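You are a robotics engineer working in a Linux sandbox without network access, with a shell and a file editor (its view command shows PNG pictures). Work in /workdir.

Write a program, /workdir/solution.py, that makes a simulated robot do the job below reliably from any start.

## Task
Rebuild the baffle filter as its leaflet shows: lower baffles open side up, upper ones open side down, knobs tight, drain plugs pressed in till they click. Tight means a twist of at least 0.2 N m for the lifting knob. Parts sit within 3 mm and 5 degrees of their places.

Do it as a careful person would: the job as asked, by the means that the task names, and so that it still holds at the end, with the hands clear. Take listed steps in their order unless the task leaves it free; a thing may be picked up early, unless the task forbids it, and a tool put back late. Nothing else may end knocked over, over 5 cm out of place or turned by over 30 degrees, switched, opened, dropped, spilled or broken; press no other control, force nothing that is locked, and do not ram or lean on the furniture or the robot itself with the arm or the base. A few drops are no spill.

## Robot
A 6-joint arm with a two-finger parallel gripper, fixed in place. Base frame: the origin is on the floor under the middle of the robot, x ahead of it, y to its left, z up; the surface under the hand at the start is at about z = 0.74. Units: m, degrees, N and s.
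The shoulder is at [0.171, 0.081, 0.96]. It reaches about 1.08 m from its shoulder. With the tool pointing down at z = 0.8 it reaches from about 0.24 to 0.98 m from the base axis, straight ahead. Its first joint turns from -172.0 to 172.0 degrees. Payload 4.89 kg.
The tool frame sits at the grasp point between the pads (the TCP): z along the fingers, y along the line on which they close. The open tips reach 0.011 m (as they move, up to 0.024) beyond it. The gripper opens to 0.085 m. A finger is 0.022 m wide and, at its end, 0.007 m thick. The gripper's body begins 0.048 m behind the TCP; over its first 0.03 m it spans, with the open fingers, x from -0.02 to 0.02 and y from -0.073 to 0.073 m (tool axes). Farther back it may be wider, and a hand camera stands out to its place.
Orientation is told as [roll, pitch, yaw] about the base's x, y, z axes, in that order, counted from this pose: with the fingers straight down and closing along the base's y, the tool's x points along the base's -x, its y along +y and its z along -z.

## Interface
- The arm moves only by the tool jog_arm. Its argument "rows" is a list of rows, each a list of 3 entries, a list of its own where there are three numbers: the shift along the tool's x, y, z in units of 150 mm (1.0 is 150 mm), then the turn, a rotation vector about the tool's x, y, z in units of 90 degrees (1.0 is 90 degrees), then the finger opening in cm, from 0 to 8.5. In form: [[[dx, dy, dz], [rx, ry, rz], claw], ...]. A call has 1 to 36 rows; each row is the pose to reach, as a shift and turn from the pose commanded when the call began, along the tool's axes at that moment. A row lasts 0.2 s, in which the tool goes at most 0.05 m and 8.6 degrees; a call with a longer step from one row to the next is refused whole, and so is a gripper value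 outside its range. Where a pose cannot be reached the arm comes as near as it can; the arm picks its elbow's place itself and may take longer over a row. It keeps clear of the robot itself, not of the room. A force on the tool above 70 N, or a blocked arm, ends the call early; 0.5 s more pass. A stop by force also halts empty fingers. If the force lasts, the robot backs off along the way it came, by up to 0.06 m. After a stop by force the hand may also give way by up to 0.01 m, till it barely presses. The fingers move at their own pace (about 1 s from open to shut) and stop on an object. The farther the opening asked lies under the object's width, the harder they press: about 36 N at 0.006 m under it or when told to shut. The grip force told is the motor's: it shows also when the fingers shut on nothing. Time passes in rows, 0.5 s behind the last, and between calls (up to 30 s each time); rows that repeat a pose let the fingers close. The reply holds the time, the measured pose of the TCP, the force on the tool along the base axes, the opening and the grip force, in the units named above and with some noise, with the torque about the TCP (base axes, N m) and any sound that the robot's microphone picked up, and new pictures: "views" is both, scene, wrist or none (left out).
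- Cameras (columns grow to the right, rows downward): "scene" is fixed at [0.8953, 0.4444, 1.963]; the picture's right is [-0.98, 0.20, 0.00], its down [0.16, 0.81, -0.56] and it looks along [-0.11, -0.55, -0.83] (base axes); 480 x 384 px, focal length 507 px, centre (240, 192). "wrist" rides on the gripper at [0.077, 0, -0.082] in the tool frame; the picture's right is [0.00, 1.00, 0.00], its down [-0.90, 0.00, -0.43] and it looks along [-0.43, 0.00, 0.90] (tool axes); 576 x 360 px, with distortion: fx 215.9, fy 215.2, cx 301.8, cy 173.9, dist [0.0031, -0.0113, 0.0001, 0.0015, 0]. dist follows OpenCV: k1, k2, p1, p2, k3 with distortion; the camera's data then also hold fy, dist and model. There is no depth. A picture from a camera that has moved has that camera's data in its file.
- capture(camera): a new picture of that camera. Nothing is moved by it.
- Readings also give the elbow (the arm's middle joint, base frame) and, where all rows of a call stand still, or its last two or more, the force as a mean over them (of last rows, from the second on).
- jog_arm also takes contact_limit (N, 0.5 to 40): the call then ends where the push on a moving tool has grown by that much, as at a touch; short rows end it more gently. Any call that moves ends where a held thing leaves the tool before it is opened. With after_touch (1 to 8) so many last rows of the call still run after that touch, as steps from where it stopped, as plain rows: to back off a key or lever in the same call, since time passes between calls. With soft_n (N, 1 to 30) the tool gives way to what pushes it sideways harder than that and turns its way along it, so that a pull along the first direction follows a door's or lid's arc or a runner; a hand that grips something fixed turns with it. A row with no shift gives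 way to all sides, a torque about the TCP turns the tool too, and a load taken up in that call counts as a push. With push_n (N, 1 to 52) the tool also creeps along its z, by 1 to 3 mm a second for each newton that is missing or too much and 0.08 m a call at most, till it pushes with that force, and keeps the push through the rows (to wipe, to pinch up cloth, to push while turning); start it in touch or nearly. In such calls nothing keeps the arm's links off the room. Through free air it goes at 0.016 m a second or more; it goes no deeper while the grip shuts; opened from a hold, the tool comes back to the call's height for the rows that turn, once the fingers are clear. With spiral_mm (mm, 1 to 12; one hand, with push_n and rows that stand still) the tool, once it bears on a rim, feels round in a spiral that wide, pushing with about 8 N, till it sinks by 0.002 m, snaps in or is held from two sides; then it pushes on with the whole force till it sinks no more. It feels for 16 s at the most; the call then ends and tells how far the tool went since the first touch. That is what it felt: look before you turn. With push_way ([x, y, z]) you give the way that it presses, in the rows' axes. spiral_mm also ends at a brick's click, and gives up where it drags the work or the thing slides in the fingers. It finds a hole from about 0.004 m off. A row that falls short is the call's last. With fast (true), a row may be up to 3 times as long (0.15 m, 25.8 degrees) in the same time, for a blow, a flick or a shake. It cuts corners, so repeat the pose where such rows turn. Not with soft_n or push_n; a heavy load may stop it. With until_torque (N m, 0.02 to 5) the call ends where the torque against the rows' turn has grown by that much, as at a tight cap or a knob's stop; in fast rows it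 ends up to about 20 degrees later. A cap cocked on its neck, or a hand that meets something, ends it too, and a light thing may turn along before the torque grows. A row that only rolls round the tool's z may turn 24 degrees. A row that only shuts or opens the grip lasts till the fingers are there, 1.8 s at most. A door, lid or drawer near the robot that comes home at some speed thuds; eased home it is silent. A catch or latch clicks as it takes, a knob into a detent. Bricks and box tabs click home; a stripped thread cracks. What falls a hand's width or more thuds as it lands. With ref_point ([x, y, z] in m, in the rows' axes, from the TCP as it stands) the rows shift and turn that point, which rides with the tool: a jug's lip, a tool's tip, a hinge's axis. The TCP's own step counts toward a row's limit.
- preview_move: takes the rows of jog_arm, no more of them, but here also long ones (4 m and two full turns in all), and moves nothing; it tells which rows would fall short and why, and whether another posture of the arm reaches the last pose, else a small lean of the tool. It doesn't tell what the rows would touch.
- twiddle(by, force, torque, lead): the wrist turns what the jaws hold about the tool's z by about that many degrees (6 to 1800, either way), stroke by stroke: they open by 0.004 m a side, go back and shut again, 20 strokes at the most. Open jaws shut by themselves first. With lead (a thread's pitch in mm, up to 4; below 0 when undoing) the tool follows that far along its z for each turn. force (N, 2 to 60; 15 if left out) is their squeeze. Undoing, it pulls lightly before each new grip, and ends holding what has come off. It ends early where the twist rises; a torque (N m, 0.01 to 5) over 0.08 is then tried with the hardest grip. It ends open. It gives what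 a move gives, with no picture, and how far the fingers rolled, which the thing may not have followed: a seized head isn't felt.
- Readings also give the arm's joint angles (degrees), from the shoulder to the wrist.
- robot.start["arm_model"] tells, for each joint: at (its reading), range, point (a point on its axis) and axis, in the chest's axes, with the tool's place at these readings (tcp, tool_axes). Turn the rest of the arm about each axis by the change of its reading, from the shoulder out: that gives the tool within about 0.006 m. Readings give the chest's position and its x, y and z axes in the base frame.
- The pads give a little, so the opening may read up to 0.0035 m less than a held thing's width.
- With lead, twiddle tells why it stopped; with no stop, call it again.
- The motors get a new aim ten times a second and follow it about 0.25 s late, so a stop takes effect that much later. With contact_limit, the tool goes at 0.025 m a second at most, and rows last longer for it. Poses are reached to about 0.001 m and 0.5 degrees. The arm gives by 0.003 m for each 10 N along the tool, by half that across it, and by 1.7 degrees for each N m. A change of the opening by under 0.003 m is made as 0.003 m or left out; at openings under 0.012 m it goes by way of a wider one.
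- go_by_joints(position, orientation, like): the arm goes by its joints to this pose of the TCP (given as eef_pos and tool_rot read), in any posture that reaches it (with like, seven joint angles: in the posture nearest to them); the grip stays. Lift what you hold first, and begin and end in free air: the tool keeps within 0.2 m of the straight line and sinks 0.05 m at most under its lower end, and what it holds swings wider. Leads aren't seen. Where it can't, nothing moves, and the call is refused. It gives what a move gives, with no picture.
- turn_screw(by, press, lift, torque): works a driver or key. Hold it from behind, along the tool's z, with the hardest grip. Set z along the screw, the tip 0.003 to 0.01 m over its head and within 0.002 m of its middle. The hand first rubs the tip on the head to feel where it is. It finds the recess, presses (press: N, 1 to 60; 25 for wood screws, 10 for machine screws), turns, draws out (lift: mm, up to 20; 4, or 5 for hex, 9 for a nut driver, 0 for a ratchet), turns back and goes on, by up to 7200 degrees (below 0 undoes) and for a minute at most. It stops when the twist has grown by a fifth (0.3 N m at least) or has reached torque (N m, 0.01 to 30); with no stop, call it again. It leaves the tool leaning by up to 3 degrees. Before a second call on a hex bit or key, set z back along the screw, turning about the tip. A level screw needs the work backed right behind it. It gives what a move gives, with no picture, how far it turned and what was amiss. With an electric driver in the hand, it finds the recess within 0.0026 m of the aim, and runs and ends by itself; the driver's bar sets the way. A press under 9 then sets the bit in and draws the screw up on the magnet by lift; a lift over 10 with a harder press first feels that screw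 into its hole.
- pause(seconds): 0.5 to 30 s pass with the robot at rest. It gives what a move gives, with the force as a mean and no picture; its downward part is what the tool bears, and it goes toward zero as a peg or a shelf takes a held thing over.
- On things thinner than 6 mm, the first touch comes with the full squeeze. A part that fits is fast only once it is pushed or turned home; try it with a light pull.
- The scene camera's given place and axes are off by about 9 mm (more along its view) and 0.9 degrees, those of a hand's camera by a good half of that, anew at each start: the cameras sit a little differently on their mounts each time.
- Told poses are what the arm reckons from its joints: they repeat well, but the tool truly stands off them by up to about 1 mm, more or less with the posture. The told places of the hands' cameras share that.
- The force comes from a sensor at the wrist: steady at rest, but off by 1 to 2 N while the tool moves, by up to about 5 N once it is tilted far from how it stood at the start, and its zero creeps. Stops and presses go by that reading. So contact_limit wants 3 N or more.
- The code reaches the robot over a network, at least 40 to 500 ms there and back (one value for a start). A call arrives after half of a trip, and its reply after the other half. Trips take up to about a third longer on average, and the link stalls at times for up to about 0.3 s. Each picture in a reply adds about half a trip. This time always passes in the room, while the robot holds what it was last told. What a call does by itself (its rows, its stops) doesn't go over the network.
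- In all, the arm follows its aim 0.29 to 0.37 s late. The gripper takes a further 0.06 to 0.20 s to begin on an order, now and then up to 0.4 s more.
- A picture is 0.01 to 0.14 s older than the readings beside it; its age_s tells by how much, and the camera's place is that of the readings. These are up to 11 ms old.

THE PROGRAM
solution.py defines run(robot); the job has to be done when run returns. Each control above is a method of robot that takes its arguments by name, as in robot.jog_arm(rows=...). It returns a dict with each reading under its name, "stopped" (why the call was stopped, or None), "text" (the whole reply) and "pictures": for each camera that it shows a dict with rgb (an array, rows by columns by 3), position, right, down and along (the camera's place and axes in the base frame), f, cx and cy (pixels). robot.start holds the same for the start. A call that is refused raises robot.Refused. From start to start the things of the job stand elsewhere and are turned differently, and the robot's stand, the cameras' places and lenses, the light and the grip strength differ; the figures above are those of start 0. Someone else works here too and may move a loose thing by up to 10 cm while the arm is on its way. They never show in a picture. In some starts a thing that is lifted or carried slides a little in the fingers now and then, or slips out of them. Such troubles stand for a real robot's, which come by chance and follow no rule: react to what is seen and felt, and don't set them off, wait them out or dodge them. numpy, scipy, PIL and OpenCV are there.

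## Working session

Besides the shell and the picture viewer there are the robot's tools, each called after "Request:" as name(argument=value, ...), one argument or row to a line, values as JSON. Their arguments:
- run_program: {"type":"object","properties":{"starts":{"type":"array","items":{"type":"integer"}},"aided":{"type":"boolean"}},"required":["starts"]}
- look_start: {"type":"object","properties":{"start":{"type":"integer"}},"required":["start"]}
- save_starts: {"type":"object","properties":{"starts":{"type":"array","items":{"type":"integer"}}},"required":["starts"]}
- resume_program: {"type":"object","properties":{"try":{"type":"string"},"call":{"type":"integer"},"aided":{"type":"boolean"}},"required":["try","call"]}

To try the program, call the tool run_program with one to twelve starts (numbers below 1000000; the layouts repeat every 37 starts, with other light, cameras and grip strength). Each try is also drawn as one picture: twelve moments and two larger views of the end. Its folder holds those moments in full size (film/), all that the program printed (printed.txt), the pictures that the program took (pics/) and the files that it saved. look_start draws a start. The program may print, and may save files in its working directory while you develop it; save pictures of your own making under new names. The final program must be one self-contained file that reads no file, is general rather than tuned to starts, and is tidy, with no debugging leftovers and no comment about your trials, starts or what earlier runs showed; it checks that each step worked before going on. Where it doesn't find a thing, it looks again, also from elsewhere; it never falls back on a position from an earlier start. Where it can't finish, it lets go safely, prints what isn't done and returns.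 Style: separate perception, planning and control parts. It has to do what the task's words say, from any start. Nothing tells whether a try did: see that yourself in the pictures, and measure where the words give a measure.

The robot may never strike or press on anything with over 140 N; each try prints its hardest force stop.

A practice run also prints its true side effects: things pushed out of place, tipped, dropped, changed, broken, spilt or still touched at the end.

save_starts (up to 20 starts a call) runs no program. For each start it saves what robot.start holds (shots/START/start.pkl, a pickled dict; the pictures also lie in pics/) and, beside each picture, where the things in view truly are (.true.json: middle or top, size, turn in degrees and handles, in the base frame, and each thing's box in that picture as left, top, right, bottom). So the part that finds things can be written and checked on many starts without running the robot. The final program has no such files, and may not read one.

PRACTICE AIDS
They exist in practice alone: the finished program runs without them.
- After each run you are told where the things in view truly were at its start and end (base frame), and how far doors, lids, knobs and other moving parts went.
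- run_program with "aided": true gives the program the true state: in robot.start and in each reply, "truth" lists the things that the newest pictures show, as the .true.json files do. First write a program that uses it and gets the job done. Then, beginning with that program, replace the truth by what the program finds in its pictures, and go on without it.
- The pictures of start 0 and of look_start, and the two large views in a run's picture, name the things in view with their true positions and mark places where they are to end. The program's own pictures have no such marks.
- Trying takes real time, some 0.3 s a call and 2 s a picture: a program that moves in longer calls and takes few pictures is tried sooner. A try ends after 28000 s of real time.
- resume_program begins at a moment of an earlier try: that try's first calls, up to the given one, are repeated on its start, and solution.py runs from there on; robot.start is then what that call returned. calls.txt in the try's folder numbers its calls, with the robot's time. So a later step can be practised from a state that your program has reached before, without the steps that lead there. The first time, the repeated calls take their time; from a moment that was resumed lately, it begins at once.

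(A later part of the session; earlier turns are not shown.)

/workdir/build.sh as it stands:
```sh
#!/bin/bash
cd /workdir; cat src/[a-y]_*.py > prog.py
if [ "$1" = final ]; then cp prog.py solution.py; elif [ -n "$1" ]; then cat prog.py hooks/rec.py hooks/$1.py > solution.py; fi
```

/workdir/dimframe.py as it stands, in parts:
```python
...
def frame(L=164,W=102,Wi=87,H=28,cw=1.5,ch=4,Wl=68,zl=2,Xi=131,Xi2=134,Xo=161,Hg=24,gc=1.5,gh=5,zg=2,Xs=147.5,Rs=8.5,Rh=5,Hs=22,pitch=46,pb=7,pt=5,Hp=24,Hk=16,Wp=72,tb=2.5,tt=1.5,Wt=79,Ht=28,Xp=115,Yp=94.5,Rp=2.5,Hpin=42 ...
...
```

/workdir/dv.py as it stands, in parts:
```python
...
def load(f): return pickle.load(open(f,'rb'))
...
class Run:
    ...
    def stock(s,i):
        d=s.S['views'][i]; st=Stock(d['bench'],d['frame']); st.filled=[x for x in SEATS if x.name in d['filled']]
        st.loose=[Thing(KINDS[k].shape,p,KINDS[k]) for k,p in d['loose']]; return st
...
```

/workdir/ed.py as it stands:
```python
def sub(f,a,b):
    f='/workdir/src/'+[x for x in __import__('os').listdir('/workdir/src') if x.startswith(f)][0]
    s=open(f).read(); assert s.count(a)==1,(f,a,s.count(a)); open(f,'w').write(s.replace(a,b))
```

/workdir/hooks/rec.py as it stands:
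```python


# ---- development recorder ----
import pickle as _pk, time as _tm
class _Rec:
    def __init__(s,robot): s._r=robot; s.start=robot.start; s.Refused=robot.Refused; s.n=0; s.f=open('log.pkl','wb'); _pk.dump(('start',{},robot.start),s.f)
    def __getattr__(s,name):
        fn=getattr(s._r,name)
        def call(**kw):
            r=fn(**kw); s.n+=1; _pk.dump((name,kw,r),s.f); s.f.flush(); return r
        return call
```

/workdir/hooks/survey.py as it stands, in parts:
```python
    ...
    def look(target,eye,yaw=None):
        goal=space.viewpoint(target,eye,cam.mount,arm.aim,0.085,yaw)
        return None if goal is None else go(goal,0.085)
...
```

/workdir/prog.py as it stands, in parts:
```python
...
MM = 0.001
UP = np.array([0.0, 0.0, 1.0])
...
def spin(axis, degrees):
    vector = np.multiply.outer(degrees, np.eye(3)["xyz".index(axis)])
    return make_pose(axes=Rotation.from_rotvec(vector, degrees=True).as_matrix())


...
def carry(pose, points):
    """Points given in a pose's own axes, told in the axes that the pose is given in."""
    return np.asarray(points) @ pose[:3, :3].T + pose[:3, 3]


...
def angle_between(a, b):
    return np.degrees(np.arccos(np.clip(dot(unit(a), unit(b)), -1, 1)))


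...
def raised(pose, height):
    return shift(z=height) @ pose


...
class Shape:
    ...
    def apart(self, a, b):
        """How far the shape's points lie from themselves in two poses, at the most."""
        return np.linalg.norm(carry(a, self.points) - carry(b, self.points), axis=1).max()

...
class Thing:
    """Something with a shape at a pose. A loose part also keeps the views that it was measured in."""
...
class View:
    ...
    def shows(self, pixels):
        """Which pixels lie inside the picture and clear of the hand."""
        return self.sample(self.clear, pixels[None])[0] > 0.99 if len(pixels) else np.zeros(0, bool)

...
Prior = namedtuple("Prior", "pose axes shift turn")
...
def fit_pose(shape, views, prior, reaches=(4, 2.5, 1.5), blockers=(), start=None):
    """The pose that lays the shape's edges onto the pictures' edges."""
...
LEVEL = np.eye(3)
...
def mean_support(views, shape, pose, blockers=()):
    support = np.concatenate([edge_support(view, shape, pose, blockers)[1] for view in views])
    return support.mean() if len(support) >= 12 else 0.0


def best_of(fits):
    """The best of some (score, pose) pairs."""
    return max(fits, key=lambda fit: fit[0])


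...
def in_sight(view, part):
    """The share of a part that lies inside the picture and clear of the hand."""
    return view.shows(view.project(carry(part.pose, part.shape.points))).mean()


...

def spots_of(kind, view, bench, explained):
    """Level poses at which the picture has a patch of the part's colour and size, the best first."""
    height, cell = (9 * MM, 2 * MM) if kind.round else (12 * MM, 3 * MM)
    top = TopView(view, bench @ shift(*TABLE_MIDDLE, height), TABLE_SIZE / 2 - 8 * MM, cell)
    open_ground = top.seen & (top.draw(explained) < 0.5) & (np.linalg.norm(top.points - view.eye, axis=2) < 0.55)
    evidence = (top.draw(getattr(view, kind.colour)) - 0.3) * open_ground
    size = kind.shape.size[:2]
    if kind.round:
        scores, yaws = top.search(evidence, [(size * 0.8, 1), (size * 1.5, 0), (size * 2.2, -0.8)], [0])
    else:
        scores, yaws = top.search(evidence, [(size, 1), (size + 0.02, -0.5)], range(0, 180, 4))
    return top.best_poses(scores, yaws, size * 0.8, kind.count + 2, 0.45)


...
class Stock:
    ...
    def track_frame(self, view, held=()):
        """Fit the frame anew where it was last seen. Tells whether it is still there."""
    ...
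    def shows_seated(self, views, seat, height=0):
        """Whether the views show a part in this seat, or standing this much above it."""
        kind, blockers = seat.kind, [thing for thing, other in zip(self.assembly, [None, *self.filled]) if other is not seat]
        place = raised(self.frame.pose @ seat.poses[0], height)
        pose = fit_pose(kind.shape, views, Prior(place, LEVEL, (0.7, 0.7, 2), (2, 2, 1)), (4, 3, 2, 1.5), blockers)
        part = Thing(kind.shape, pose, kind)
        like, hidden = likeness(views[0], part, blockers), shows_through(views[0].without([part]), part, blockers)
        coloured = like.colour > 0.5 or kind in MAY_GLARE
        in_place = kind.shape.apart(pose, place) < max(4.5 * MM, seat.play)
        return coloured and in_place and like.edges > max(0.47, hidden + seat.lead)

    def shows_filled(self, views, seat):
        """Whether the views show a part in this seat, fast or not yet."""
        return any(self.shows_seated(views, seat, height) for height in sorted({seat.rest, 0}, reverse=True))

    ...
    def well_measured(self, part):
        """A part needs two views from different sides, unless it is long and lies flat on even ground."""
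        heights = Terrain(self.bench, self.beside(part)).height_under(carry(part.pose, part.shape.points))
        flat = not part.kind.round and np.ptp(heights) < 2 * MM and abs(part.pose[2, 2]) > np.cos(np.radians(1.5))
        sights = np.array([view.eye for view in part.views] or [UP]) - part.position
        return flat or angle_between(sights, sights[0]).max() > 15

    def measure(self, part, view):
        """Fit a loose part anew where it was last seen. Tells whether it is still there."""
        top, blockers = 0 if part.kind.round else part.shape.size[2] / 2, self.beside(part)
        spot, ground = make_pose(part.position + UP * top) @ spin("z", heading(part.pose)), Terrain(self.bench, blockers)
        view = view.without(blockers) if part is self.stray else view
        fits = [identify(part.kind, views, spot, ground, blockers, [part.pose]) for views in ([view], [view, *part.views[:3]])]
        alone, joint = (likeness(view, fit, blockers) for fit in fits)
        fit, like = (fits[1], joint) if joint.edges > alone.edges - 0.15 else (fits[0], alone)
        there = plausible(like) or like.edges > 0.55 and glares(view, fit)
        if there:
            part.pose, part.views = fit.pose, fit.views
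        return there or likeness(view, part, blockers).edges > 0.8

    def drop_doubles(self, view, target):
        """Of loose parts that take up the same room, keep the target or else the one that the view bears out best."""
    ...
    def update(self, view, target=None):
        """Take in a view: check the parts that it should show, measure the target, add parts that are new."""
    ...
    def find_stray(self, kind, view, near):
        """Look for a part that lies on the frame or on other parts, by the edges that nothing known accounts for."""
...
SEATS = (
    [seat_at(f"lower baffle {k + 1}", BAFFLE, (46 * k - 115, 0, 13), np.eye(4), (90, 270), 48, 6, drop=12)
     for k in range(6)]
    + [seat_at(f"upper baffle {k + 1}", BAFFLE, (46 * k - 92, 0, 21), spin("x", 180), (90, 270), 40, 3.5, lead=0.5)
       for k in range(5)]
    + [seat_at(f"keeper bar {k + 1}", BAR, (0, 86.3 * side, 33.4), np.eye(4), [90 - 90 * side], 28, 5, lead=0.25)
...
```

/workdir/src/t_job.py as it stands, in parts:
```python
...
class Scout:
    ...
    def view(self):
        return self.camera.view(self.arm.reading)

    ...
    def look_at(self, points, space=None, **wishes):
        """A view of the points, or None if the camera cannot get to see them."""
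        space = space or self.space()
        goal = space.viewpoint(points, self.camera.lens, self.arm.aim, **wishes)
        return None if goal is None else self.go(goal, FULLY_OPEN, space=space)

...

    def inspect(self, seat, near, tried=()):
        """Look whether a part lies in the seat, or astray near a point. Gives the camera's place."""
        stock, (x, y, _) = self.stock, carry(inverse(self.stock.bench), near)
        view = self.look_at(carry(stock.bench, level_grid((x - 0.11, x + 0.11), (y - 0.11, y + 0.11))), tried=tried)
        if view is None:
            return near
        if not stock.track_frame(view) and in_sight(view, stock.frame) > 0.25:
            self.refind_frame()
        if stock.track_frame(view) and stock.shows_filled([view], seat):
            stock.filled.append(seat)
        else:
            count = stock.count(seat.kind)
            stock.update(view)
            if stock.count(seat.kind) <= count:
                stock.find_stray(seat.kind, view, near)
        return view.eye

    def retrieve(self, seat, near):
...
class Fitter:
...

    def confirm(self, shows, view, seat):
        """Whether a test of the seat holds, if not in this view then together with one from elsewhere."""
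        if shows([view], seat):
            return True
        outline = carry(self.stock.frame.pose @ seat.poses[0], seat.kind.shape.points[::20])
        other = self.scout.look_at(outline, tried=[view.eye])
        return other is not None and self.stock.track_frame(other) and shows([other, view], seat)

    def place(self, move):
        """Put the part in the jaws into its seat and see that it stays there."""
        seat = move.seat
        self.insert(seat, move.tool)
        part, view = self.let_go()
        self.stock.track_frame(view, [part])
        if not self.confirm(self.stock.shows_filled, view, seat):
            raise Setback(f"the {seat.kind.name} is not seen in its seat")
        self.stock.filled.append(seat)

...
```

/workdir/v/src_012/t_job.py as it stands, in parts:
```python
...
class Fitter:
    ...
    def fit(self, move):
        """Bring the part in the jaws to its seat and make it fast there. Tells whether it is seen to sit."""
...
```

```bash
cd /workdir; export OMP_NUM_THREADS=1 OPENBLAS_NUM_THREADS=1; cat > e.py <<'EOF'
from ed import sub
sub('d_', '''        in_place = kind.shape.apart(pose, place) < max(4.5 * MM, seat.play)
        return coloured and in_place and like.edges > max(0.47, hidden + seat.lead)
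''', '''        in_place = in_sight(views[0], part) > 0.6 and kind.shape.apart(pose, place) < max(4.5 * MM, seat.play)
        return coloured and in_place and like.edges > max(0.47, hidden + seat.lead)
''')
sub('d_', '''def spots_of(kind, view, bench, explained):''', '''def seen_from_two_sides(part):
    sights = np.array([view.eye for view in part.views] or [UP]) - part.position
    return angle_between(sights, sights[0]).max() > 15


def leaning_pose(part, blockers):
    """The pose of a long part that may be propped up at any roll, if its views bear that out clearly better."""
    prior = Prior(part.pose, LEVEL, (20, 20, 20), (20, 20, 20))
    poses = [fit_pose(part.shape, part.views, prior, (4, 3, 2, 1.5, 1.5), blockers, part.pose @ spin("x", roll))
             for roll in range(-30, 31, 15)]
    return best_of((mean_support(part.views, part.shape, pose, blockers) + 0.07 * (pose is part.pose), pose)
                   for pose in (part.pose, *poses))[1]


def spots_of(kind, view, bench, explained):''')
sub('d_', '''        sights = np.array([view.eye for view in part.views] or [UP]) - part.position
        return flat or angle_between(sights, sights[0]).max() > 15
''', '''        return flat or seen_from_two_sides(part)
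''')
sub('d_', '''            part.pose, part.views = fit.pose, fit.views
''', '''            part.pose, part.views = fit.pose, fit.views
            if part is self.stray and not part.kind.round and seen_from_two_sides(part):
                part.pose = leaning_pose(part, blockers)
''')
sub('t_', '''    def inspect(self, seat, near, tried=()):''', '''    def shows_again(self, shows, view, seat):
        """Whether a test of the seat holds in this view together with one aimed at the seat from elsewhere."""
        outline = carry(self.stock.frame.pose @ seat.poses[0], seat.kind.shape.points[::20])
        other = self.look_at(outline, tried=[view.eye])
        return other is not None and self.stock.track_frame(other) and shows([other, view], seat)

    def confirm(self, shows, view, seat):
        """Whether a test of the seat holds, if not in this view then at a second look."""
        return shows([view], seat) or self.shows_again(shows, view, seat)

    def inspect(self, seat, near, tried=()):''')
sub('t_', '''        if stock.track_frame(view) and stock.shows_filled([view], seat):
            stock.filled.append(seat)
        else:
            count = stock.count(seat.kind)
            stock.update(view)
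            if stock.count(seat.kind) <= count:
                stock.find_stray(seat.kind, view, near)
        return view.eye
''', '''        if stock.track_frame(view) and stock.shows_filled([view], seat) and self.shows_again(stock.shows_filled, view, seat):
            stock.filled.append(seat)
            return view.eye
        known, count = list(stock.loose), stock.count(seat.kind)
        stock.update(view)
        if stock.count(seat.kind) > count:
            stock.stray = next(part for part in stock.loose if part.kind is seat.kind and part not in known)
        else:
            stock.find_stray(seat.kind, view, near)
        return view.eye
''')
sub('t_', '''    def confirm(self, shows, view, seat):
        """Whether a test of the seat holds, if not in this view then together with one from elsewhere."""
        if shows([view], seat):
            return True
        outline = carry(self.stock.frame.pose @ seat.poses[0], seat.kind.shape.points[::20])
        other = self.scout.look_at(outline, tried=[view.eye])
        return other is not None and self.stock.track_frame(other) and shows([other, view], seat)

''', '')
EOF
python3 e.py; sed -i 's/self\.confirm(self\.stock/self.scout.confirm(self.stock/' src/t_job.py; grep -n "confirm" src/t_job.py; ./build.sh; python3 tidy.py; python3 t30.py 2>&1 | grep -A8 "stray 1"
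```

```text
133:    def confirm(self, shows, view, seat):
356:        if not self.scout.confirm(self.stock.shows_filled, view, seat):
382:        return tight and self.scout.confirm(self.stock.shows_seated, view, seat)
470:        return [seat for seat in SEATS if seat.kind.round and not self.scout.confirm(self.stock.shows_seated, view, seat)]
unused [('run', 2276)]
longest 128 4
[]
[(2264, 'print(f"{seat.name}: {setback}")'), (2286, 'print(f"Stopped: {trouble}.")'), (2291, 'print(f"Not done: {\', \'.join(seat.name for seat in to_do)}." if to_do else "The filter is rebuilt.")')]
043_start319 stray 1 by update 1
first [599.   15.4 772.4] pitch 7.6 roll 14.6
prog(32, 33) s0.90 [599.   15.4 775.2] pitch 7.9 roll 29.6
        free s0.91 [599.1  15.4 775.1] pitch 8.0 roll 29.7
prog(35, 36) s0.86 [597.6  14.6 774.4] pitch 7.7 roll 29.2
        free s0.89 [597.6  14.5 775.3] pitch 7.9 roll 29.6
prog(38, 39) s0.87 [596.7  14.  774.4] pitch 7.7 roll 29.2
        free s0.89 [596.8  13.8 775.1] pitch 8.0 roll 29.7
033_start306 stray 0 by update 1
--
033_start306 stray 1 by update 1
first [631.5 117.4 784.6] pitch -0.8 roll 1.3
prog(24,) s0.63 [620.4 115.6 777. ] pitch 3.1 roll 35.8
        free s0.71 [620.2 115.  780.2] pitch 2.4 roll 37.4
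prog(25, 26) s0.62 [620.2 115.6 778.8] pitch 4.4 roll 37.6
        free s0.62 [620.2 115.6 778.6] pitch 4.6 roll 37.8
prog(28, 29) s0.60 [621.6 115.6 778.1] pitch -3.8 roll 39.8
        free s0.60 [621.5 115.6 777.6] pitch -4.2 roll 40.1
prog(32, 33) s0.62 [620.8 116.  771.7] pitch 0.0 roll 36.7
```

```bash
cd /workdir; export OMP_NUM_THREADS=1 OPENBLAS_NUM_THREADS=1; ls v/state_* | wc -l; ls v/state_* | tail -30 | tr '\n' ' '; cat > t31.py <<'EOF'
# share of each seat in sight in the first view after it was filled
from dv import *
from collections import defaultdict
out=defaultdict(list)
for f in sorted(glob.glob('v/state_*.pkl'))[-24:]:
    name=os.path.basename(f)[6:-4]
    try: R=Run(name)
    except Exception as e: print(name,e); continue
    keys=sorted(R.S['views'])
    for a,b in zip(keys,keys[1:]):
        new=[n for n in R.S['views'][b]['filled'] if n not in R.S['views'][a]['filled']]
        for n in new:
            seat=[x for x in SEATS if x.name==n][0]; v=R.view(a); fr=R.S['views'][b]['frame']
            out[n.rsplit(' ',1)[0]].append(round(float(in_sight(v,Thing(seat.kind.shape,raised(fr@seat.poses[0],seat.rest)))),2))
for k,v in out.items(): print(k,len(v),sorted(v)[:25])
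EOF
timeout 550 python3 t31.py
```

```text
26
v/state_012_start5.pkl v/state_013_start5.pkl v/state_014_start76.pkl v/state_014_start82.pkl v/state_015_start113.pkl v/state_016_start39.pkl v/state_016_start71.pkl v/state_016_start96.pkl v/state_017_start100.pkl v/state_017_start75.pkl v/state_017_start85.pkl v/state_018_start91.pkl v/state_020_start133.pkl v/state_020_start135.pkl v/state_025_start166.pkl v/state_028_start246.pkl v/state_029_start226.pkl v/state_029_start238.pkl v/state_029_start245.pkl v/state_030_start259.pkl v/state_030_start263.pkl v/state_030_start271.pkl v/state_030_start276.pkl v/state_030_start278.pkl v/state_031_start264.pkl v/state_034_start296.pkl 014_start76 list index out of range
014_start82 list index out of range
015_start113 list index out of range
016_start39 list index out of range
016_start96 list index out of range
017_start100 list index out of range
017_start75 list index out of range
017_start85 list index out of range
018_start91 list index out of range
020_start133 list index out of range
020_start135 list index out of range
025_start166 list index out of range
lower baffle 70 [0.78, 0.97, 0.98, 1.0, 1.0, 1.0, 1.0, 1.0, 1.0, 1.0, 1.0, 1.0, 1.0, 1.0, 1.0, 1.0, 1.0, 1.0, 1.0, 1.0, 1.0, 1.0, 1.0, 1.0, 1.0]
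upper baffle 45 [1.0, 1.0, 1.0, 1.0, 1.0, 1.0, 1.0, 1.0, 1.0, 1.0, 1.0, 1.0, 1.0, 1.0, 1.0, 1.0, 1.0, 1.0, 1.0, 1.0, 1.0, 1.0, 1.0, 1.0, 1.0]
keeper bar 17 [1.0, 1.0, 1.0, 1.0, 1.0, 1.0, 1.0, 1.0, 1.0, 1.0, 1.0, 1.0, 1.0, 1.0, 1.0, 1.0, 1.0]
knob 15 [1.0, 1.0, 1.0, 1.0, 1.0, 1.0, 1.0, 1.0, 1.0, 1.0, 1.0, 1.0, 1.0, 1.0, 1.0]
drain plug 14 [1.0, 1.0, 1.0, 1.0, 1.0, 1.0, 1.0, 1.0, 1.0, 1.0, 1.0, 1.0, 1.0, 1.0]
```

```bash
cd /workdir; ./build.sh final; cp solution.py final_v3.py; md5sum solution.py
```

```text
ad7245e00107bad76578e3935bc9ac47  solution.py
```

Request:
run_program(
  starts=[321,322,323,324,325,326,327,328,329,330,331,332],
)

```text
start 321: the program ran to its end; ended at 498 s after 197 calls; force stops 0; side effects: none; picture: runs/044_start321/film.png
truly, at the start (base frame, m): baffle middle [0.491, 0.519, 0.755], turned 134.0 degrees; baffle middle [0.595, 0.395, 0.757], turned 0.0 degrees; baffle middle [0.655, 0.395, 0.757], turned 0.0 degrees; baffle middle [0.715, 0.395, 0.757], turned 0.0 degrees; baffle middle [0.788, 0.448, 0.757], turned -2.0 degrees; baffle middle [0.835, 0.395, 0.757], turned 0.0 degrees; baffle middle [0.535, -0.205, 0.757], turned 180.0 degrees; baffle middle [0.595, -0.205, 0.757], turned 180.0 degrees; baffle middle [0.655, -0.205, 0.757], turned 180.0 degrees; baffle middle [0.715, -0.205, 0.757], turned 180.0 degrees; baffle middle [0.775, -0.205, 0.757], turned 180.0 degrees; keeper bar middle [0.769, 0.095, 0.755], turned -90.0 degrees; keeper bar middle [0.834, 0.155, 0.755], turned -90.0 degrees; lifting knob middle [0.781, -0.08, 0.763], turned -89.0 degrees; lifting knob middle [0.831, -0.248, 0.764], turned -154.0 degrees; drain plug middle [0.842, -0.366, 0.748], turned -80.0 degrees
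truly, at the end (base frame, m): baffle middle [0.619, 0.026, 0.763], turned 90.0 degrees; baffle middle [0.619, -0.02, 0.763], turned -90.0 degrees; baffle middle [0.619, 0.072, 0.763], turned -90.0 degrees; baffle middle [0.619, 0.118, 0.763], turned -90.0 degrees; baffle middle [0.62, 0.164, 0.763], turned -90.0 degrees; baffle middle [0.619, 0.21, 0.763], turned -90.0 degrees; baffle middle [0.619, 0.003, 0.771], turned -90.0 degrees; baffle middle [0.619, 0.049, 0.771], turned -90.0 degrees; baffle middle [0.619, 0.095, 0.771], turned -90.0 degrees; baffle middle [0.619, 0.141, 0.771], turned -90.0 degrees; baffle middle [0.619, 0.187, 0.771], turned -90.0 degrees; keeper bar middle [0.533, 0.095, 0.783], turned -90.0 degrees; keeper bar middle [0.706, 0.095, 0.783], turned 90.0 degrees; lifting knob middle [0.525, 0.095, 0.802], turned -98.0 degrees; lifting knob middle [0.832, -0.248, 0.765], turned -154.0 degrees; drain plug middle [0.842, -0.366, 0.748], turned -80.0 degrees
upper baffle 3: the jaws missed the baffle
upper baffle 3: the baffle is not as it was seen
knob 2: the knob is stuck where it lies
knob 2: the knob is stuck where it lies
knob 2: the knob is stuck where it lies
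Stopped: the knob is stuck where it lies.
Not done: knob 2, drain plug 1, drain plug 2.

start 322: the program ran to its end; ended at 661 s after 246 calls; force stops 0; side effects: none; picture: runs/044_start322/film.png
truly, at the start (base frame, m): baffle middle [0.535, 0.395, 0.757], turned 0.0 degrees; baffle middle [0.595, 0.395, 0.757], turned 0.0 degrees; baffle middle [0.655, 0.395, 0.757], turned 0.0 degrees; baffle middle [0.715, 0.395, 0.757], turned 0.0 degrees; baffle middle [0.782, 0.335, 0.757], turned 3.0 degrees; baffle middle [0.88, 0.522, 0.753], turned 17.0 degrees; baffle middle [0.535, -0.205, 0.757], turned -180.0 degrees; baffle middle [0.595, -0.205, 0.757], turned -180.0 degrees; baffle middle [0.655, -0.205, 0.757], turned -180.0 degrees; baffle middle [0.715, -0.205, 0.757], turned -180.0 degrees; baffle middle [0.775, -0.205, 0.757], turned -180.0 degrees; keeper bar middle [0.763, 0.051, 0.755], turned 95.0 degrees; keeper bar middle [0.831, 0.095, 0.755], turned 90.0 degrees; lifting knob middle [0.833, -0.13, 0.763], turned -90.0 degrees; lifting knob middle [0.877, -0.219, 0.753], turned 31.0 degrees; drain plug middle [0.881, -0.167, 0.748], turned 111.0 degrees
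truly, at the end (base frame, m): baffle middle [0.619, -0.019, 0.763], turned -90.0 degrees; baffle middle [0.619, 0.027, 0.763], turned -90.0 degrees; baffle middle [0.62, 0.072, 0.763], turned 90.0 degrees; baffle middle [0.62, 0.118, 0.763], turned -90.0 degrees; baffle middle [0.62, 0.163, 0.763], turned -90.0 degrees; baffle middle [0.62, 0.21, 0.763], turned 90.0 degrees; baffle middle [0.62, 0.003, 0.771], turned -90.0 degrees; baffle middle [0.619, 0.049, 0.771], turned -90.0 degrees; baffle middle [0.62, 0.095, 0.771], turned -90.0 degrees; baffle middle [0.62, 0.141, 0.771], turned -90.0 degrees; baffle middle [0.62, 0.187, 0.771], turned -90.0 degrees; keeper bar middle [0.533, 0.095, 0.783], turned -90.0 degrees; keeper bar middle [0.706, 0.096, 0.783], turned 90.0 degrees; lifting knob middle [0.525, 0.095, 0.802], turned -108.0 degrees; lifting knob middle [0.713, 0.095, 0.802], turned 25.0 degrees; drain plug middle [0.619, 0.242, 0.774], turned -165.0 degrees
The filter is rebuilt.

start 323: the program ran to its end; ended at 832 s after 250 calls; force stops 0; side effects: none; picture: runs/044_start323/film.png
truly, at the start (base frame, m): baffle middle [0.714, -0.146, 0.757], turned -36.0 degrees; baffle middle [0.786, -0.194, 0.757], turned -52.0 degrees; baffle middle [0.813, -0.255, 0.757], turned -45.0 degrees; baffle middle [0.856, -0.297, 0.757], turned -45.0 degrees; baffle middle [0.898, -0.339, 0.757], turned -45.0 degrees; baffle middle [1.001, -0.361, 0.757], turned 104.0 degrees; baffle middle [0.304, -0.594, 0.757], turned 135.0 degrees; baffle middle [0.346, -0.636, 0.757], turned 135.0 degrees; baffle middle [0.389, -0.679, 0.757], turned 135.0 degrees; baffle middle [0.431, -0.721, 0.757], turned 135.0 degrees; baffle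 middle [0.474, -0.764, 0.757], turned 135.0 degrees; keeper bar middle [0.681, -0.547, 0.755], turned -135.0 degrees; keeper bar middle [0.726, -0.591, 0.755], turned 45.0 degrees; lifting knob middle [0.568, -0.752, 0.763], turned -135.0 degrees; lifting knob middle [0.342, -0.839, 0.753], turned -172.0 degrees; drain plug middle [0.551, -0.834, 0.748], turned -60.0 degrees
truly, at the end (base frame, m): baffle middle [0.494, -0.522, 0.763], turned -135.0 degrees; baffle middle [0.527, -0.489, 0.763], turned -135.0 degrees; baffle middle [0.56, -0.458, 0.763], turned 45.0 degrees; baffle middle [0.592, -0.425, 0.763], turned -135.0 degrees; baffle middle [0.625, -0.392, 0.763], turned -135.0 degrees; baffle middle [0.656, -0.359, 0.763], turned 45.0 degrees; baffle middle [0.51, -0.506, 0.771], turned -135.0 degrees; baffle middle [0.542, -0.473, 0.771], turned -135.0 degrees; baffle middle [0.576, -0.441, 0.771], turned -135.0 degrees; baffle middle [0.609, -0.409, 0.771], turned -135.0 degrees; baffle middle [0.641, -0.376, 0.771], turned -135.0 degrees; keeper bar middle [0.515, -0.38, 0.783], turned -135.0 degrees; keeper bar middle [0.636, -0.502, 0.783], turned 45.0 degrees; lifting knob middle [0.642, -0.508, 0.802], turned -154.0 degrees; lifting knob middle [0.509, -0.374, 0.802], turned -175.0 degrees; drain plug middle [0.471, -0.545, 0.774], turned 48.0 degrees
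The filter is rebuilt.

start 324: the program ran to its end; ended at 728 s after 249 calls; force stops 0; side effects: none; picture: runs/044_start324/film.png
truly, at the start (base frame, m): baffle middle [0.733, -0.048, 0.757], turned -78.0 degrees; baffle middle [0.735, -0.177, 0.757], turned -45.0 degrees; baffle middle [0.778, -0.219, 0.757], turned -45.0 degrees; baffle middle [0.82, -0.262, 0.757], turned -45.0 degrees; baffle middle [0.863, -0.304, 0.757], turned -45.0 degrees; baffle middle [0.905, -0.346, 0.757], turned -45.0 degrees; baffle middle [0.269, -0.559, 0.757], turned 135.0 degrees; baffle middle [0.311, -0.601, 0.757], turned 135.0 degrees; baffle middle [0.354, -0.643, 0.757], turned 135.0 degrees; baffle middle [0.396, -0.686, 0.757], turned 135.0 degrees; baffle middle [0.438, -0.728, 0.757], turned 135.0 degrees; keeper bar middle [0.646, -0.512, 0.755], turned -135.0 degrees; keeper bar middle [0.69, -0.556, 0.755], turned 45.0 degrees; lifting knob middle [0.55, -0.683, 0.763], turned -165.0 degrees; lifting knob middle [0.211, -0.76, 0.753], turned -124.0 degrees
truly, at the end (base frame, m): baffle middle [0.459, -0.487, 0.763], turned -135.0 degrees; baffle middle [0.492, -0.454, 0.763], turned -135.0 degrees; baffle middle [0.524, -0.423, 0.763], turned 45.0 degrees; baffle middle [0.557, -0.391, 0.763], turned -135.0 degrees; baffle middle [0.589, -0.358, 0.763], turned -135.0 degrees; baffle middle [0.621, -0.324, 0.763], turned -135.0 degrees; baffle middle [0.475, -0.472, 0.771], turned -135.0 degrees; baffle middle [0.508, -0.439, 0.771], turned -135.0 degrees; baffle middle [0.54, -0.406, 0.771], turned -135.0 degrees; baffle middle [0.573, -0.374, 0.771], turned -135.0 degrees; baffle middle [0.606, -0.342, 0.771], turned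 -135.0 degrees; keeper bar middle [0.479, -0.345, 0.783], turned -135.0 degrees; keeper bar middle [0.602, -0.467, 0.783], turned 45.0 degrees; lifting knob middle [0.474, -0.339, 0.802], turned 175.0 degrees; lifting knob middle [0.607, -0.472, 0.802], turned -103.0 degrees; drain plug middle [0.436, -0.51, 0.774], turned 121.0 degrees
The filter is rebuilt.

start 325: the program ran to its end; ended at 824 s after 259 calls; force stops 0; side effects: none; picture: runs/044_start325/film.png
truly, at the start (base frame, m): baffle middle [0.762, -0.004, 0.754], turned -55.0 degrees; baffle middle [0.815, -0.08, 0.757], turned -43.0 degrees; baffle middle [0.848, -0.149, 0.757], turned -45.0 degrees; baffle middle [0.891, -0.191, 0.757], turned -45.0 degrees; baffle middle [0.933, -0.234, 0.757], turned -45.0 degrees; baffle middle [1.056, -0.252, 0.756], turned 169.0 degrees; baffle middle [0.339, -0.488, 0.757], turned 135.0 degrees; baffle middle [0.382, -0.53, 0.757], turned 135.0 degrees; baffle middle [0.424, -0.573, 0.757], turned 135.0 degrees; baffle middle [0.467, -0.615, 0.757], turned 135.0 degrees; baffle middle [0.509, -0.658, 0.757], turned 135.0 degrees; keeper bar middle [0.685, -0.469, 0.755], turned 40.0 degrees; keeper bar middle [0.761, -0.485, 0.755], turned 45.0 degrees; lifting knob middle [0.603, -0.646, 0.763], turned -135.0 degrees; lifting knob middle [0.541, -0.736, 0.764], turned -166.0 degrees; drain plug middle [0.495, -0.848, 0.748], turned 103.0 degrees
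truly, at the end (base frame, m): baffle middle [0.563, -0.384, 0.763], turned -135.0 degrees; baffle middle [0.529, -0.417, 0.763], turned 45.0 degrees; baffle middle [0.595, -0.352, 0.763], turned -135.0 degrees; baffle middle [0.628, -0.319, 0.763], turned -135.0 degrees; baffle middle [0.66, -0.287, 0.763], turned -135.0 degrees; baffle middle [0.692, -0.255, 0.763], turned -135.0 degrees; baffle middle [0.547, -0.4, 0.771], turned -135.0 degrees; baffle middle [0.578, -0.369, 0.771], turned -135.0 degrees; baffle middle [0.611, -0.336, 0.771], turned -135.0 degrees; baffle middle [0.644, -0.303, 0.771], turned -135.0 degrees; baffle middle [0.676, -0.27, 0.771], turned -135.0 degrees; keeper bar middle [0.55, -0.274, 0.783], turned -135.0 degrees; keeper bar middle [0.672, -0.396, 0.783], turned 45.0 degrees; lifting knob middle [0.544, -0.269, 0.802], turned -147.0 degrees; lifting knob middle [0.677, -0.402, 0.802], turned -163.0 degrees; drain plug middle [0.507, -0.439, 0.774], turned 76.0 degrees
The filter is rebuilt.

start 326: the program ran to its end; ended at 658 s after 235 calls; force stops 0; side effects: none; picture: runs/044_start326/film.png
truly, at the start (base frame, m): baffle middle [0.707, -0.066, 0.755], turned -66.0 degrees; baffle middle [0.7, -0.212, 0.757], turned -45.0 degrees; baffle middle [0.742, -0.255, 0.757], turned -45.0 degrees; baffle middle [0.785, -0.297, 0.757], turned -45.0 degrees; baffle middle [0.827, -0.339, 0.757], turned -45.0 degrees; baffle middle [0.907, -0.378, 0.757], turned 109.0 degrees; baffle middle [0.233, -0.594, 0.757], turned 135.0 degrees; baffle middle [0.276, -0.636, 0.757], turned 135.0 degrees; baffle middle [0.318, -0.679, 0.757], turned 135.0 degrees; baffle middle [0.361, -0.721, 0.757],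 turned 135.0 degrees; baffle middle [0.403, -0.764, 0.757], turned 135.0 degrees; keeper bar middle [0.568, -0.598, 0.755], turned -141.0 degrees; keeper bar middle [0.655, -0.591, 0.755], turned 45.0 degrees; lifting knob middle [0.52, -0.742, 0.763], turned -85.0 degrees; lifting knob middle [0.412, -0.902, 0.753], turned 10.0 degrees; drain plug middle [0.283, -0.814, 0.758], turned 93.0 degrees
truly, at the end (base frame, m): baffle middle [0.424, -0.522, 0.763], turned -135.0 degrees; baffle middle [0.457, -0.491, 0.763], turned -135.0 degrees; baffle middle [0.49, -0.458, 0.763], turned -135.0 degrees; baffle middle [0.522, -0.425, 0.763], turned -135.0 degrees; baffle middle [0.554, -0.393, 0.763], turned -135.0 degrees; baffle middle [0.586, -0.36, 0.763], turned 45.0 degrees; baffle middle [0.441, -0.506, 0.771], turned -135.0 degrees; baffle middle [0.473, -0.474, 0.771], turned -135.0 degrees; baffle middle [0.506, -0.442, 0.771], turned -135.0 degrees; baffle middle [0.538, -0.409, 0.771], turned -135.0 degrees; baffle middle [0.571, -0.376, 0.771], turned -135.0 degrees; keeper bar middle [0.445, -0.381, 0.783], turned -135.0 degrees; keeper bar middle [0.566, -0.502, 0.783], turned 45.0 degrees; lifting knob middle [0.439, -0.375, 0.802], turned -108.0 degrees; lifting knob middle [0.571, -0.508, 0.802], turned -3.0 degrees; drain plug middle [0.401, -0.545, 0.774], turned 75.0 degrees
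The filter is rebuilt.

start 327: the program ran to its end; ended at 757 s after 257 calls; force stops 0; side effects: none; picture: runs/044_start327/film.png
truly, at the start (base frame, m): baffle middle [0.499, 0.429, 0.756], turned 8.0 degrees; baffle middle [0.595, 0.395, 0.757], turned 0.0 degrees; baffle middle [0.655, 0.395, 0.757], turned 0.0 degrees; baffle middle [0.715, 0.395, 0.757], turned 0.0 degrees; baffle middle [0.775, 0.395, 0.757], turned 0.0 degrees; baffle middle [0.825, 0.327, 0.757], turned 0.0 degrees; baffle middle [0.535, -0.205, 0.757], turned -180.0 degrees; baffle middle [0.595, -0.205, 0.757], turned -180.0 degrees; baffle middle [0.655, -0.205, 0.757], turned -180.0 degrees; baffle middle [0.715, -0.205, 0.757], turned -180.0 degrees; baffle middle [0.775, -0.205, 0.757], turned -180.0 degrees; keeper bar middle [0.769, 0.095, 0.755], turned -90.0 degrees; keeper bar middle [0.831, 0.095, 0.755], turned 90.0 degrees; lifting knob middle [0.841, -0.086, 0.763], turned -62.0 degrees; lifting knob middle [0.836, -0.161, 0.763], turned -80.0 degrees; drain plug middle [0.733, -0.335, 0.758], turned 158.0 degrees
truly, at the end (base frame, m): baffle middle [0.616, -0.02, 0.763], turned -91.0 degrees; baffle middle [0.616, 0.026, 0.763], turned -91.0 degrees; baffle middle [0.618, 0.072, 0.763], turned 89.0 degrees; baffle middle [0.618, 0.118, 0.763], turned -90.0 degrees; baffle middle [0.619, 0.164, 0.763], turned -91.0 degrees; baffle middle [0.619, 0.21, 0.763], turned -91.0 degrees; baffle middle [0.616, 0.003, 0.771], turned -91.0 degrees; baffle middle [0.617, 0.048, 0.771], turned -91.0 degrees; baffle middle [0.618, 0.094, 0.771], turned -91.0 degrees; baffle middle [0.619, 0.141, 0.771], turned -91.0 degrees; baffle middle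 [0.619, 0.187, 0.771], turned -91.0 degrees; keeper bar middle [0.531, 0.096, 0.783], turned -91.0 degrees; keeper bar middle [0.704, 0.094, 0.783], turned 89.0 degrees; lifting knob middle [0.523, 0.096, 0.802], turned -74.0 degrees; lifting knob middle [0.711, 0.094, 0.802], turned -96.0 degrees; drain plug middle [0.619, 0.242, 0.774], turned -135.0 degrees
lower baffle 1: stopped in row 4: the held thing left the tool; the commanded pose is now the measured one
upper baffle 5: stopped in row 5: the held thing left the tool; the commanded pose is now the measured one
The filter is rebuilt.

start 328: the program ran to its end; ended at 690 s after 242 calls; force stops 0; side effects: none; picture: runs/044_start328/film.png
truly, at the start (base frame, m): baffle middle [0.677, -0.136, 0.757], turned -63.0 degrees; baffle middle [0.7, -0.212, 0.757], turned -45.0 degrees; baffle middle [0.742, -0.255, 0.757], turned -45.0 degrees; baffle middle [0.785, -0.297, 0.757], turned -45.0 degrees; baffle middle [0.827, -0.339, 0.757], turned -45.0 degrees; baffle middle [0.907, -0.359, 0.757], turned -29.0 degrees; baffle middle [0.233, -0.594, 0.757], turned 135.0 degrees; baffle middle [0.276, -0.636, 0.757], turned 135.0 degrees; baffle middle [0.318, -0.679, 0.757], turned 135.0 degrees; baffle middle [0.361, -0.721, 0.757], turned 135.0 degrees; baffle middle [0.403, -0.764, 0.757], turned 135.0 degrees; keeper bar middle [0.638, -0.527, 0.755], turned -134.0 degrees; keeper bar middle [0.655, -0.591, 0.755], turned 45.0 degrees; lifting knob middle [0.525, -0.714, 0.763], turned -115.0 degrees; lifting knob middle [0.523, -0.876, 0.753], turned 150.0 degrees; drain plug middle [0.175, -0.719, 0.758], turned 89.0 degrees
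truly, at the end (base frame, m): baffle middle [0.424, -0.523, 0.763], turned -135.0 degrees; baffle middle [0.457, -0.49, 0.763], turned -135.0 degrees; baffle middle [0.489, -0.458, 0.763], turned -135.0 degrees; baffle middle [0.522, -0.425, 0.763], turned -135.0 degrees; baffle middle [0.555, -0.393, 0.763], turned 45.0 degrees; baffle middle [0.587, -0.361, 0.763], turned -135.0 degrees; baffle middle [0.441, -0.506, 0.771], turned -135.0 degrees; baffle middle [0.473, -0.474, 0.771], turned -135.0 degrees; baffle middle [0.506, -0.442, 0.771], turned -135.0 degrees; baffle middle [0.538, -0.409, 0.771], turned -135.0 degrees; baffle middle [0.57, -0.376, 0.771], turned -135.0 degrees; keeper bar middle [0.445, -0.381, 0.783], turned -135.0 degrees; keeper bar middle [0.566, -0.502, 0.783], turned 45.0 degrees; lifting knob middle [0.439, -0.375, 0.802], turned -135.0 degrees; lifting knob middle [0.572, -0.508, 0.802], turned -35.0 degrees; drain plug middle [0.609, -0.337, 0.774], turned 162.0 degrees
The filter is rebuilt.

start 329: the program ran to its end; ended at 693 s after 234 calls; force stops 0; side effects: none; picture: runs/044_start329/film.png
truly, at the start (base frame, m): baffle middle [0.489, 0.404, 0.755], turned -44.0 degrees; baffle middle [0.595, 0.345, 0.757], turned 0.0 degrees; baffle middle [0.655, 0.307, 0.757], turned 1.0 degrees; baffle middle [0.715, 0.345, 0.757], turned 0.0 degrees; baffle middle [0.775, 0.345, 0.757], turned 0.0 degrees; baffle middle [0.835, 0.345, 0.757], turned 0.0 degrees; baffle middle [0.535, -0.255, 0.757], turned -180.0 degrees; baffle middle [0.595, -0.255, 0.757], turned -180.0 degrees; baffle middle [0.655, -0.255, 0.757], turned -180.0 degrees; baffle middle [0.715, -0.255, 0.757], turned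 -180.0 degrees; baffle middle [0.775, -0.255, 0.757], turned -180.0 degrees; keeper bar middle [0.769, 0.045, 0.755], turned -90.0 degrees; keeper bar middle [0.831, 0.045, 0.755], turned 90.0 degrees; lifting knob middle [0.804, -0.111, 0.763], turned 93.0 degrees; lifting knob middle [0.703, -0.378, 0.763], turned 78.0 degrees; drain plug middle [0.88, -0.304, 0.748], turned -22.0 degrees
truly, at the end (base frame, m): baffle middle [0.619, -0.07, 0.763], turned -90.0 degrees; baffle middle [0.619, -0.023, 0.763], turned -90.0 degrees; baffle middle [0.619, 0.023, 0.763], turned -90.0 degrees; baffle middle [0.62, 0.068, 0.763], turned 90.0 degrees; baffle middle [0.619, 0.114, 0.763], turned -90.0 degrees; baffle middle [0.62, 0.161, 0.763], turned -90.0 degrees; baffle middle [0.619, -0.047, 0.771], turned -90.0 degrees; baffle middle [0.62, -0.001, 0.771], turned -90.0 degrees; baffle middle [0.62, 0.045, 0.771], turned -90.0 degrees; baffle middle [0.619, 0.091, 0.771], turned -90.0 degrees; baffle middle [0.62, 0.138, 0.771], turned -90.0 degrees; keeper bar middle [0.533, 0.046, 0.783], turned -90.0 degrees; keeper bar middle [0.705, 0.045, 0.783], turned 90.0 degrees; lifting knob middle [0.713, 0.045, 0.802], turned 75.0 degrees; lifting knob middle [0.525, 0.046, 0.802], turned 83.0 degrees; drain plug middle [0.619, -0.102, 0.774], turned 62.0 degrees
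The filter is rebuilt.

start 330: the program ran to its end; ended at 724 s after 241 calls; force stops 0; side effects: none; picture: runs/044_start330/film.png
truly, at the start (base frame, m): baffle middle [0.728, -0.17, 0.757], turned -45.0 degrees; baffle middle [0.771, -0.212, 0.757], turned -45.0 degrees; baffle middle [0.813, -0.255, 0.757], turned -45.0 degrees; baffle middle [0.864, -0.277, 0.757], turned -39.0 degrees; baffle middle [0.898, -0.339, 0.757], turned -45.0 degrees; baffle middle [1.027, -0.335, 0.757], turned -63.0 degrees; baffle middle [0.304, -0.594, 0.757], turned 135.0 degrees; baffle middle [0.346, -0.636, 0.757], turned 135.0 degrees; baffle middle [0.389, -0.679, 0.757], turned 135.0 degrees; baffle middle [0.431, -0.721, 0.757], turned 135.0 degrees; baffle middle [0.474, -0.764, 0.757], turned 135.0 degrees; keeper bar middle [0.681, -0.547, 0.755], turned -135.0 degrees; keeper bar middle [0.726, -0.591, 0.755], turned 45.0 degrees; lifting knob middle [0.614, -0.712, 0.763], turned 108.0 degrees; lifting knob middle [0.408, -0.879, 0.763], turned 100.0 degrees
truly, at the end (base frame, m): baffle middle [0.494, -0.522, 0.763], turned -135.0 degrees; baffle middle [0.527, -0.49, 0.763], turned -135.0 degrees; baffle middle [0.56, -0.458, 0.763], turned 45.0 degrees; baffle middle [0.593, -0.425, 0.763], turned -135.0 degrees; baffle middle [0.625, -0.393, 0.763], turned -135.0 degrees; baffle middle [0.658, -0.36, 0.763], turned -135.0 degrees; baffle middle [0.511, -0.507, 0.771], turned -135.0 degrees; baffle middle [0.543, -0.474, 0.771], turned -135.0 degrees; baffle middle [0.576, -0.442, 0.771], turned -135.0 degrees; baffle middle [0.609, -0.409, 0.771], turned -135.0 degrees; baffle middle [0.641, -0.377, 0.771], turned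 -135.0 degrees; keeper bar middle [0.515, -0.381, 0.783], turned -135.0 degrees; keeper bar middle [0.637, -0.503, 0.783], turned 45.0 degrees; lifting knob middle [0.509, -0.375, 0.802], turned 87.0 degrees; lifting knob middle [0.642, -0.508, 0.802], turned 106.0 degrees; drain plug middle [0.472, -0.546, 0.774], turned 75.0 degrees
The filter is rebuilt.

start 331: the program ran to its end; ended at 735 s after 253 calls; force stops 0; side effects: none; picture: runs/044_start331/film.png
truly, at the start (base frame, m): baffle middle [0.466, 0.475, 0.757], turned 26.0 degrees; baffle middle [0.545, 0.395, 0.757], turned 0.0 degrees; baffle middle [0.605, 0.395, 0.757], turned 0.0 degrees; baffle middle [0.665, 0.395, 0.757], turned 0.0 degrees; baffle middle [0.725, 0.395, 0.757], turned 0.0 degrees; baffle middle [0.808, 0.461, 0.757], turned 29.0 degrees; baffle middle [0.485, -0.205, 0.757], turned -180.0 degrees; baffle middle [0.545, -0.205, 0.757], turned -180.0 degrees; baffle middle [0.605, -0.205, 0.757], turned -180.0 degrees; baffle middle [0.665, -0.205, 0.757], turned -180.0 degrees; baffle middle [0.725, -0.205, 0.757], turned -180.0 degrees; keeper bar middle [0.719, 0.095, 0.755], turned -90.0 degrees; keeper bar middle [0.781, 0.095, 0.755], turned 90.0 degrees; lifting knob middle [0.753, -0.082, 0.763], turned 126.0 degrees; lifting knob middle [0.83, -0.183, 0.753], turned -131.0 degrees; drain plug middle [0.618, -0.32, 0.758], turned -27.0 degrees
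truly, at the end (base frame, m): baffle middle [0.57, -0.02, 0.763], turned -90.0 degrees; baffle middle [0.57, 0.026, 0.763], turned -90.0 degrees; baffle middle [0.57, 0.072, 0.763], turned -90.0 degrees; baffle middle [0.57, 0.118, 0.763], turned -90.0 degrees; baffle middle [0.569, 0.164, 0.763], turned -90.0 degrees; baffle middle [0.569, 0.21, 0.763], turned 90.0 degrees; baffle middle [0.569, 0.003, 0.771], turned -90.0 degrees; baffle middle [0.569, 0.049, 0.771], turned -90.0 degrees; baffle middle [0.57, 0.095, 0.771], turned -90.0 degrees; baffle middle [0.569, 0.141, 0.771], turned -90.0 degrees; baffle middle [0.569, 0.187, 0.771], turned -90.0 degrees; keeper bar middle [0.483, 0.095, 0.783], turned -90.0 degrees; keeper bar middle [0.655, 0.095, 0.783], turned 90.0 degrees; lifting knob middle [0.475, 0.095, 0.802], turned 117.0 degrees; lifting knob middle [0.663, 0.095, 0.802], turned -138.0 degrees; drain plug middle [0.569, 0.242, 0.774], turned 105.0 degrees
lower baffle 5: the jaws missed the baffle
lower baffle 5: the baffle is not as it was seen
The filter is rebuilt.

start 332: the program ran to its end; ended at 633 s after 235 calls; force stops 0; side effects: none; picture: runs/044_start332/film.png
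truly, at the start (base frame, m): baffle middle [0.516, 0.35, 0.757], turned 17.0 degrees; baffle middle [0.595, 0.345, 0.757], turned 0.0 degrees; baffle middle [0.655, 0.345, 0.757], turned 0.0 degrees; baffle middle [0.715, 0.345, 0.757], turned 0.0 degrees; baffle middle [0.775, 0.345, 0.757], turned 0.0 degrees; baffle middle [0.835, 0.345, 0.757], turned 0.0 degrees; baffle middle [0.535, -0.255, 0.757], turned -180.0 degrees; baffle middle [0.595, -0.255, 0.757], turned -180.0 degrees; baffle middle [0.655, -0.255, 0.757], turned -180.0 degrees; baffle middle [0.715, -0.255, 0.757], turned -180.0 degrees; baffle middle [0.775, -0.255, 0.757], turned -180.0 degrees; keeper bar middle [0.769, 0.045, 0.755], turned -90.0 degrees; keeper bar middle [0.831, 0.045, 0.755], turned 90.0 degrees; lifting knob middle [0.833, -0.14, 0.763], turned -9.0 degrees; lifting knob middle [0.854, -0.355, 0.763], turned 136.0 degrees; drain plug middle [0.799, -0.371, 0.758], turned -140.0 degrees
truly, at the end (base frame, m): baffle middle [0.619, -0.069, 0.763], turned -90.0 degrees; baffle middle [0.619, -0.024, 0.763], turned -90.0 degrees; baffle middle [0.619, 0.022, 0.763], turned -90.0 degrees; baffle middle [0.619, 0.068, 0.763], turned -90.0 degrees; baffle middle [0.619, 0.115, 0.763], turned -90.0 degrees; baffle middle [0.619, 0.16, 0.763], turned -90.0 degrees; baffle middle [0.619, -0.047, 0.771], turned -90.0 degrees; baffle middle [0.619, 0.0, 0.771], turned -90.0 degrees; baffle middle [0.619, 0.045, 0.771], turned -90.0 degrees; baffle middle [0.619, 0.091, 0.771], turned -90.0 degrees; baffle middle [0.618, 0.138, 0.771], turned -90.0 degrees; keeper bar middle [0.533, 0.045, 0.783], turned -90.0 degrees; keeper bar middle [0.705, 0.045, 0.783], turned 90.0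 degrees; lifting knob middle [0.525, 0.045, 0.802], turned -32.0 degrees; lifting knob middle [0.713, 0.045, 0.802], turned 128.0 degrees; drain plug middle [0.619, -0.102, 0.774], turned 121.0 degrees
The filter is rebuilt.
```

```bash
cd /workdir; ls runs/044_start321 runs/044_start321/film; ls runs/044_start321/pics | tail -30 | tr '\n' ' '; tail -42 runs/044_start321/calls.txt | cut -c1-260; ls runs | grep -E "start(173|210|25|62|99|136|247|284)$"; python3 - <<'EOF'
import json
T=json.load(open('/workdir/shots/25/pics/000_scene.true.json'))
for t in T['things']:
    if t['name']!='baffle': print(t)
EOF
```

```text
runs/044_start321:
calls.txt
film
film.png
pics
printed.txt
solution.py

runs/044_start321/film:
00_0s.png
01_33s.png
02_53s.png
03_78s.png
04_108s.png
05_140s.png
06_168s.png
07_213s.png
08_273s.png
09_349s.png
10_410s.png
11_498s.png
153_wrist.json 153_wrist.png 157_wrist.json 157_wrist.png 162_wrist.json 162_wrist.png 198_wrist.json 198_wrist.png 199_wrist.json 199_wrist.png 206_wrist.json 206_wrist.png 208_wrist.json 208_wrist.png 209_wrist.json 209_wrist.png 215_wrist.json 215_wrist.png 218_wrist.json 218_wrist.png 219_wrist.json 219_wrist.png 225_wrist.json 225_wrist.png 227_wrist.json 227_wrist.png 228_wrist.json 228_wrist.png 235_wrist.json 235_wrist.png 156 417.2 s jog_arm
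157 418.1 s jog_arm
158 419.1 s jog_arm
159 420.0 s jog_arm
160 421.1 s jog_arm
161 423.3 s jog_arm
162 426.7 s jog_arm
163 433.2 s jog_arm
164 434.8 s jog_arm
165 436.0 s jog_arm
166 437.0 s jog_arm
167 438.3 s jog_arm
168 440.4 s jog_arm
169 441.6 s jog_arm
170 443.4 s jog_arm
171 446.0 s jog_arm
172 450.9 s jog_arm
173 452.4 s jog_arm
174 453.7 s jog_arm
175 454.6 s jog_arm
176 455.8 s jog_arm
177 457.9 s jog_arm
178 459.1 s jog_arm
179 460.5 s jog_arm
180 463.0 s jog_arm
181 467.9 s jog_arm
182 469.3 s jog_arm
183 470.5 s jog_arm
184 471.5 s jog_arm
185 473.3 s jog_arm
186 475.4 s jog_arm
187 476.6 s jog_arm
188 478.2 s jog_arm
189 480.8 s jog_arm
190 485.8 s jog_arm
191 487.3 s jog_arm
192 488.5 s jog_arm
193 490.4 s jog_arm
194 492.6 s jog_arm
195 494.8 s jog_arm
196 496.0 s jog_arm
197 497.7 s jog_arm
022_start173
023_start173
024_start173
025_start210
{'name': 'keeper bar', 'centre': [0.769, 0.095, 0.755], 'size': [0.256, 0.03, 0.011], 'yaw': -90.0, 'tilt': 0, 'foot_top_z': [0.75, 0.761], 'box': [231, 153, 305, 202]}
{'name': 'keeper bar', 'centre': [0.834, 0.155, 0.755], 'size': [0.256, 0.03, 0.011], 'yaw': -90.0, 'tilt': 0, 'foot_top_z': [0.75, 0.761], 'box': [229, 134, 301, 178]}
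{'name': 'lifting knob', 'centre': [0.781, -0.08, 0.763], 'size': [0.028, 0.027, 0.027], 'yaw': -89.0, 'tilt': 0, 'foot_top_z': [0.75, 0.777], 'box': [314, 195, 324, 206]}
{'name': 'lifting knob', 'centre': [0.831, -0.248, 0.764], 'size': [0.028, 0.027, 0.027], 'yaw': -154.0, 'tilt': 0, 'foot_top_z': [0.751, 0.778], 'box': [377, 215, 388, 226]}
{'name': 'drain plug', 'centre': [0.842, -0.366, 0.748], 'size': [0.016, 0.016, 0.022], 'yaw': -80.0, 'tilt': 90, 'foot_top_z': [0.738, 0.758], 'box': [419, 241, 427, 250]}
```

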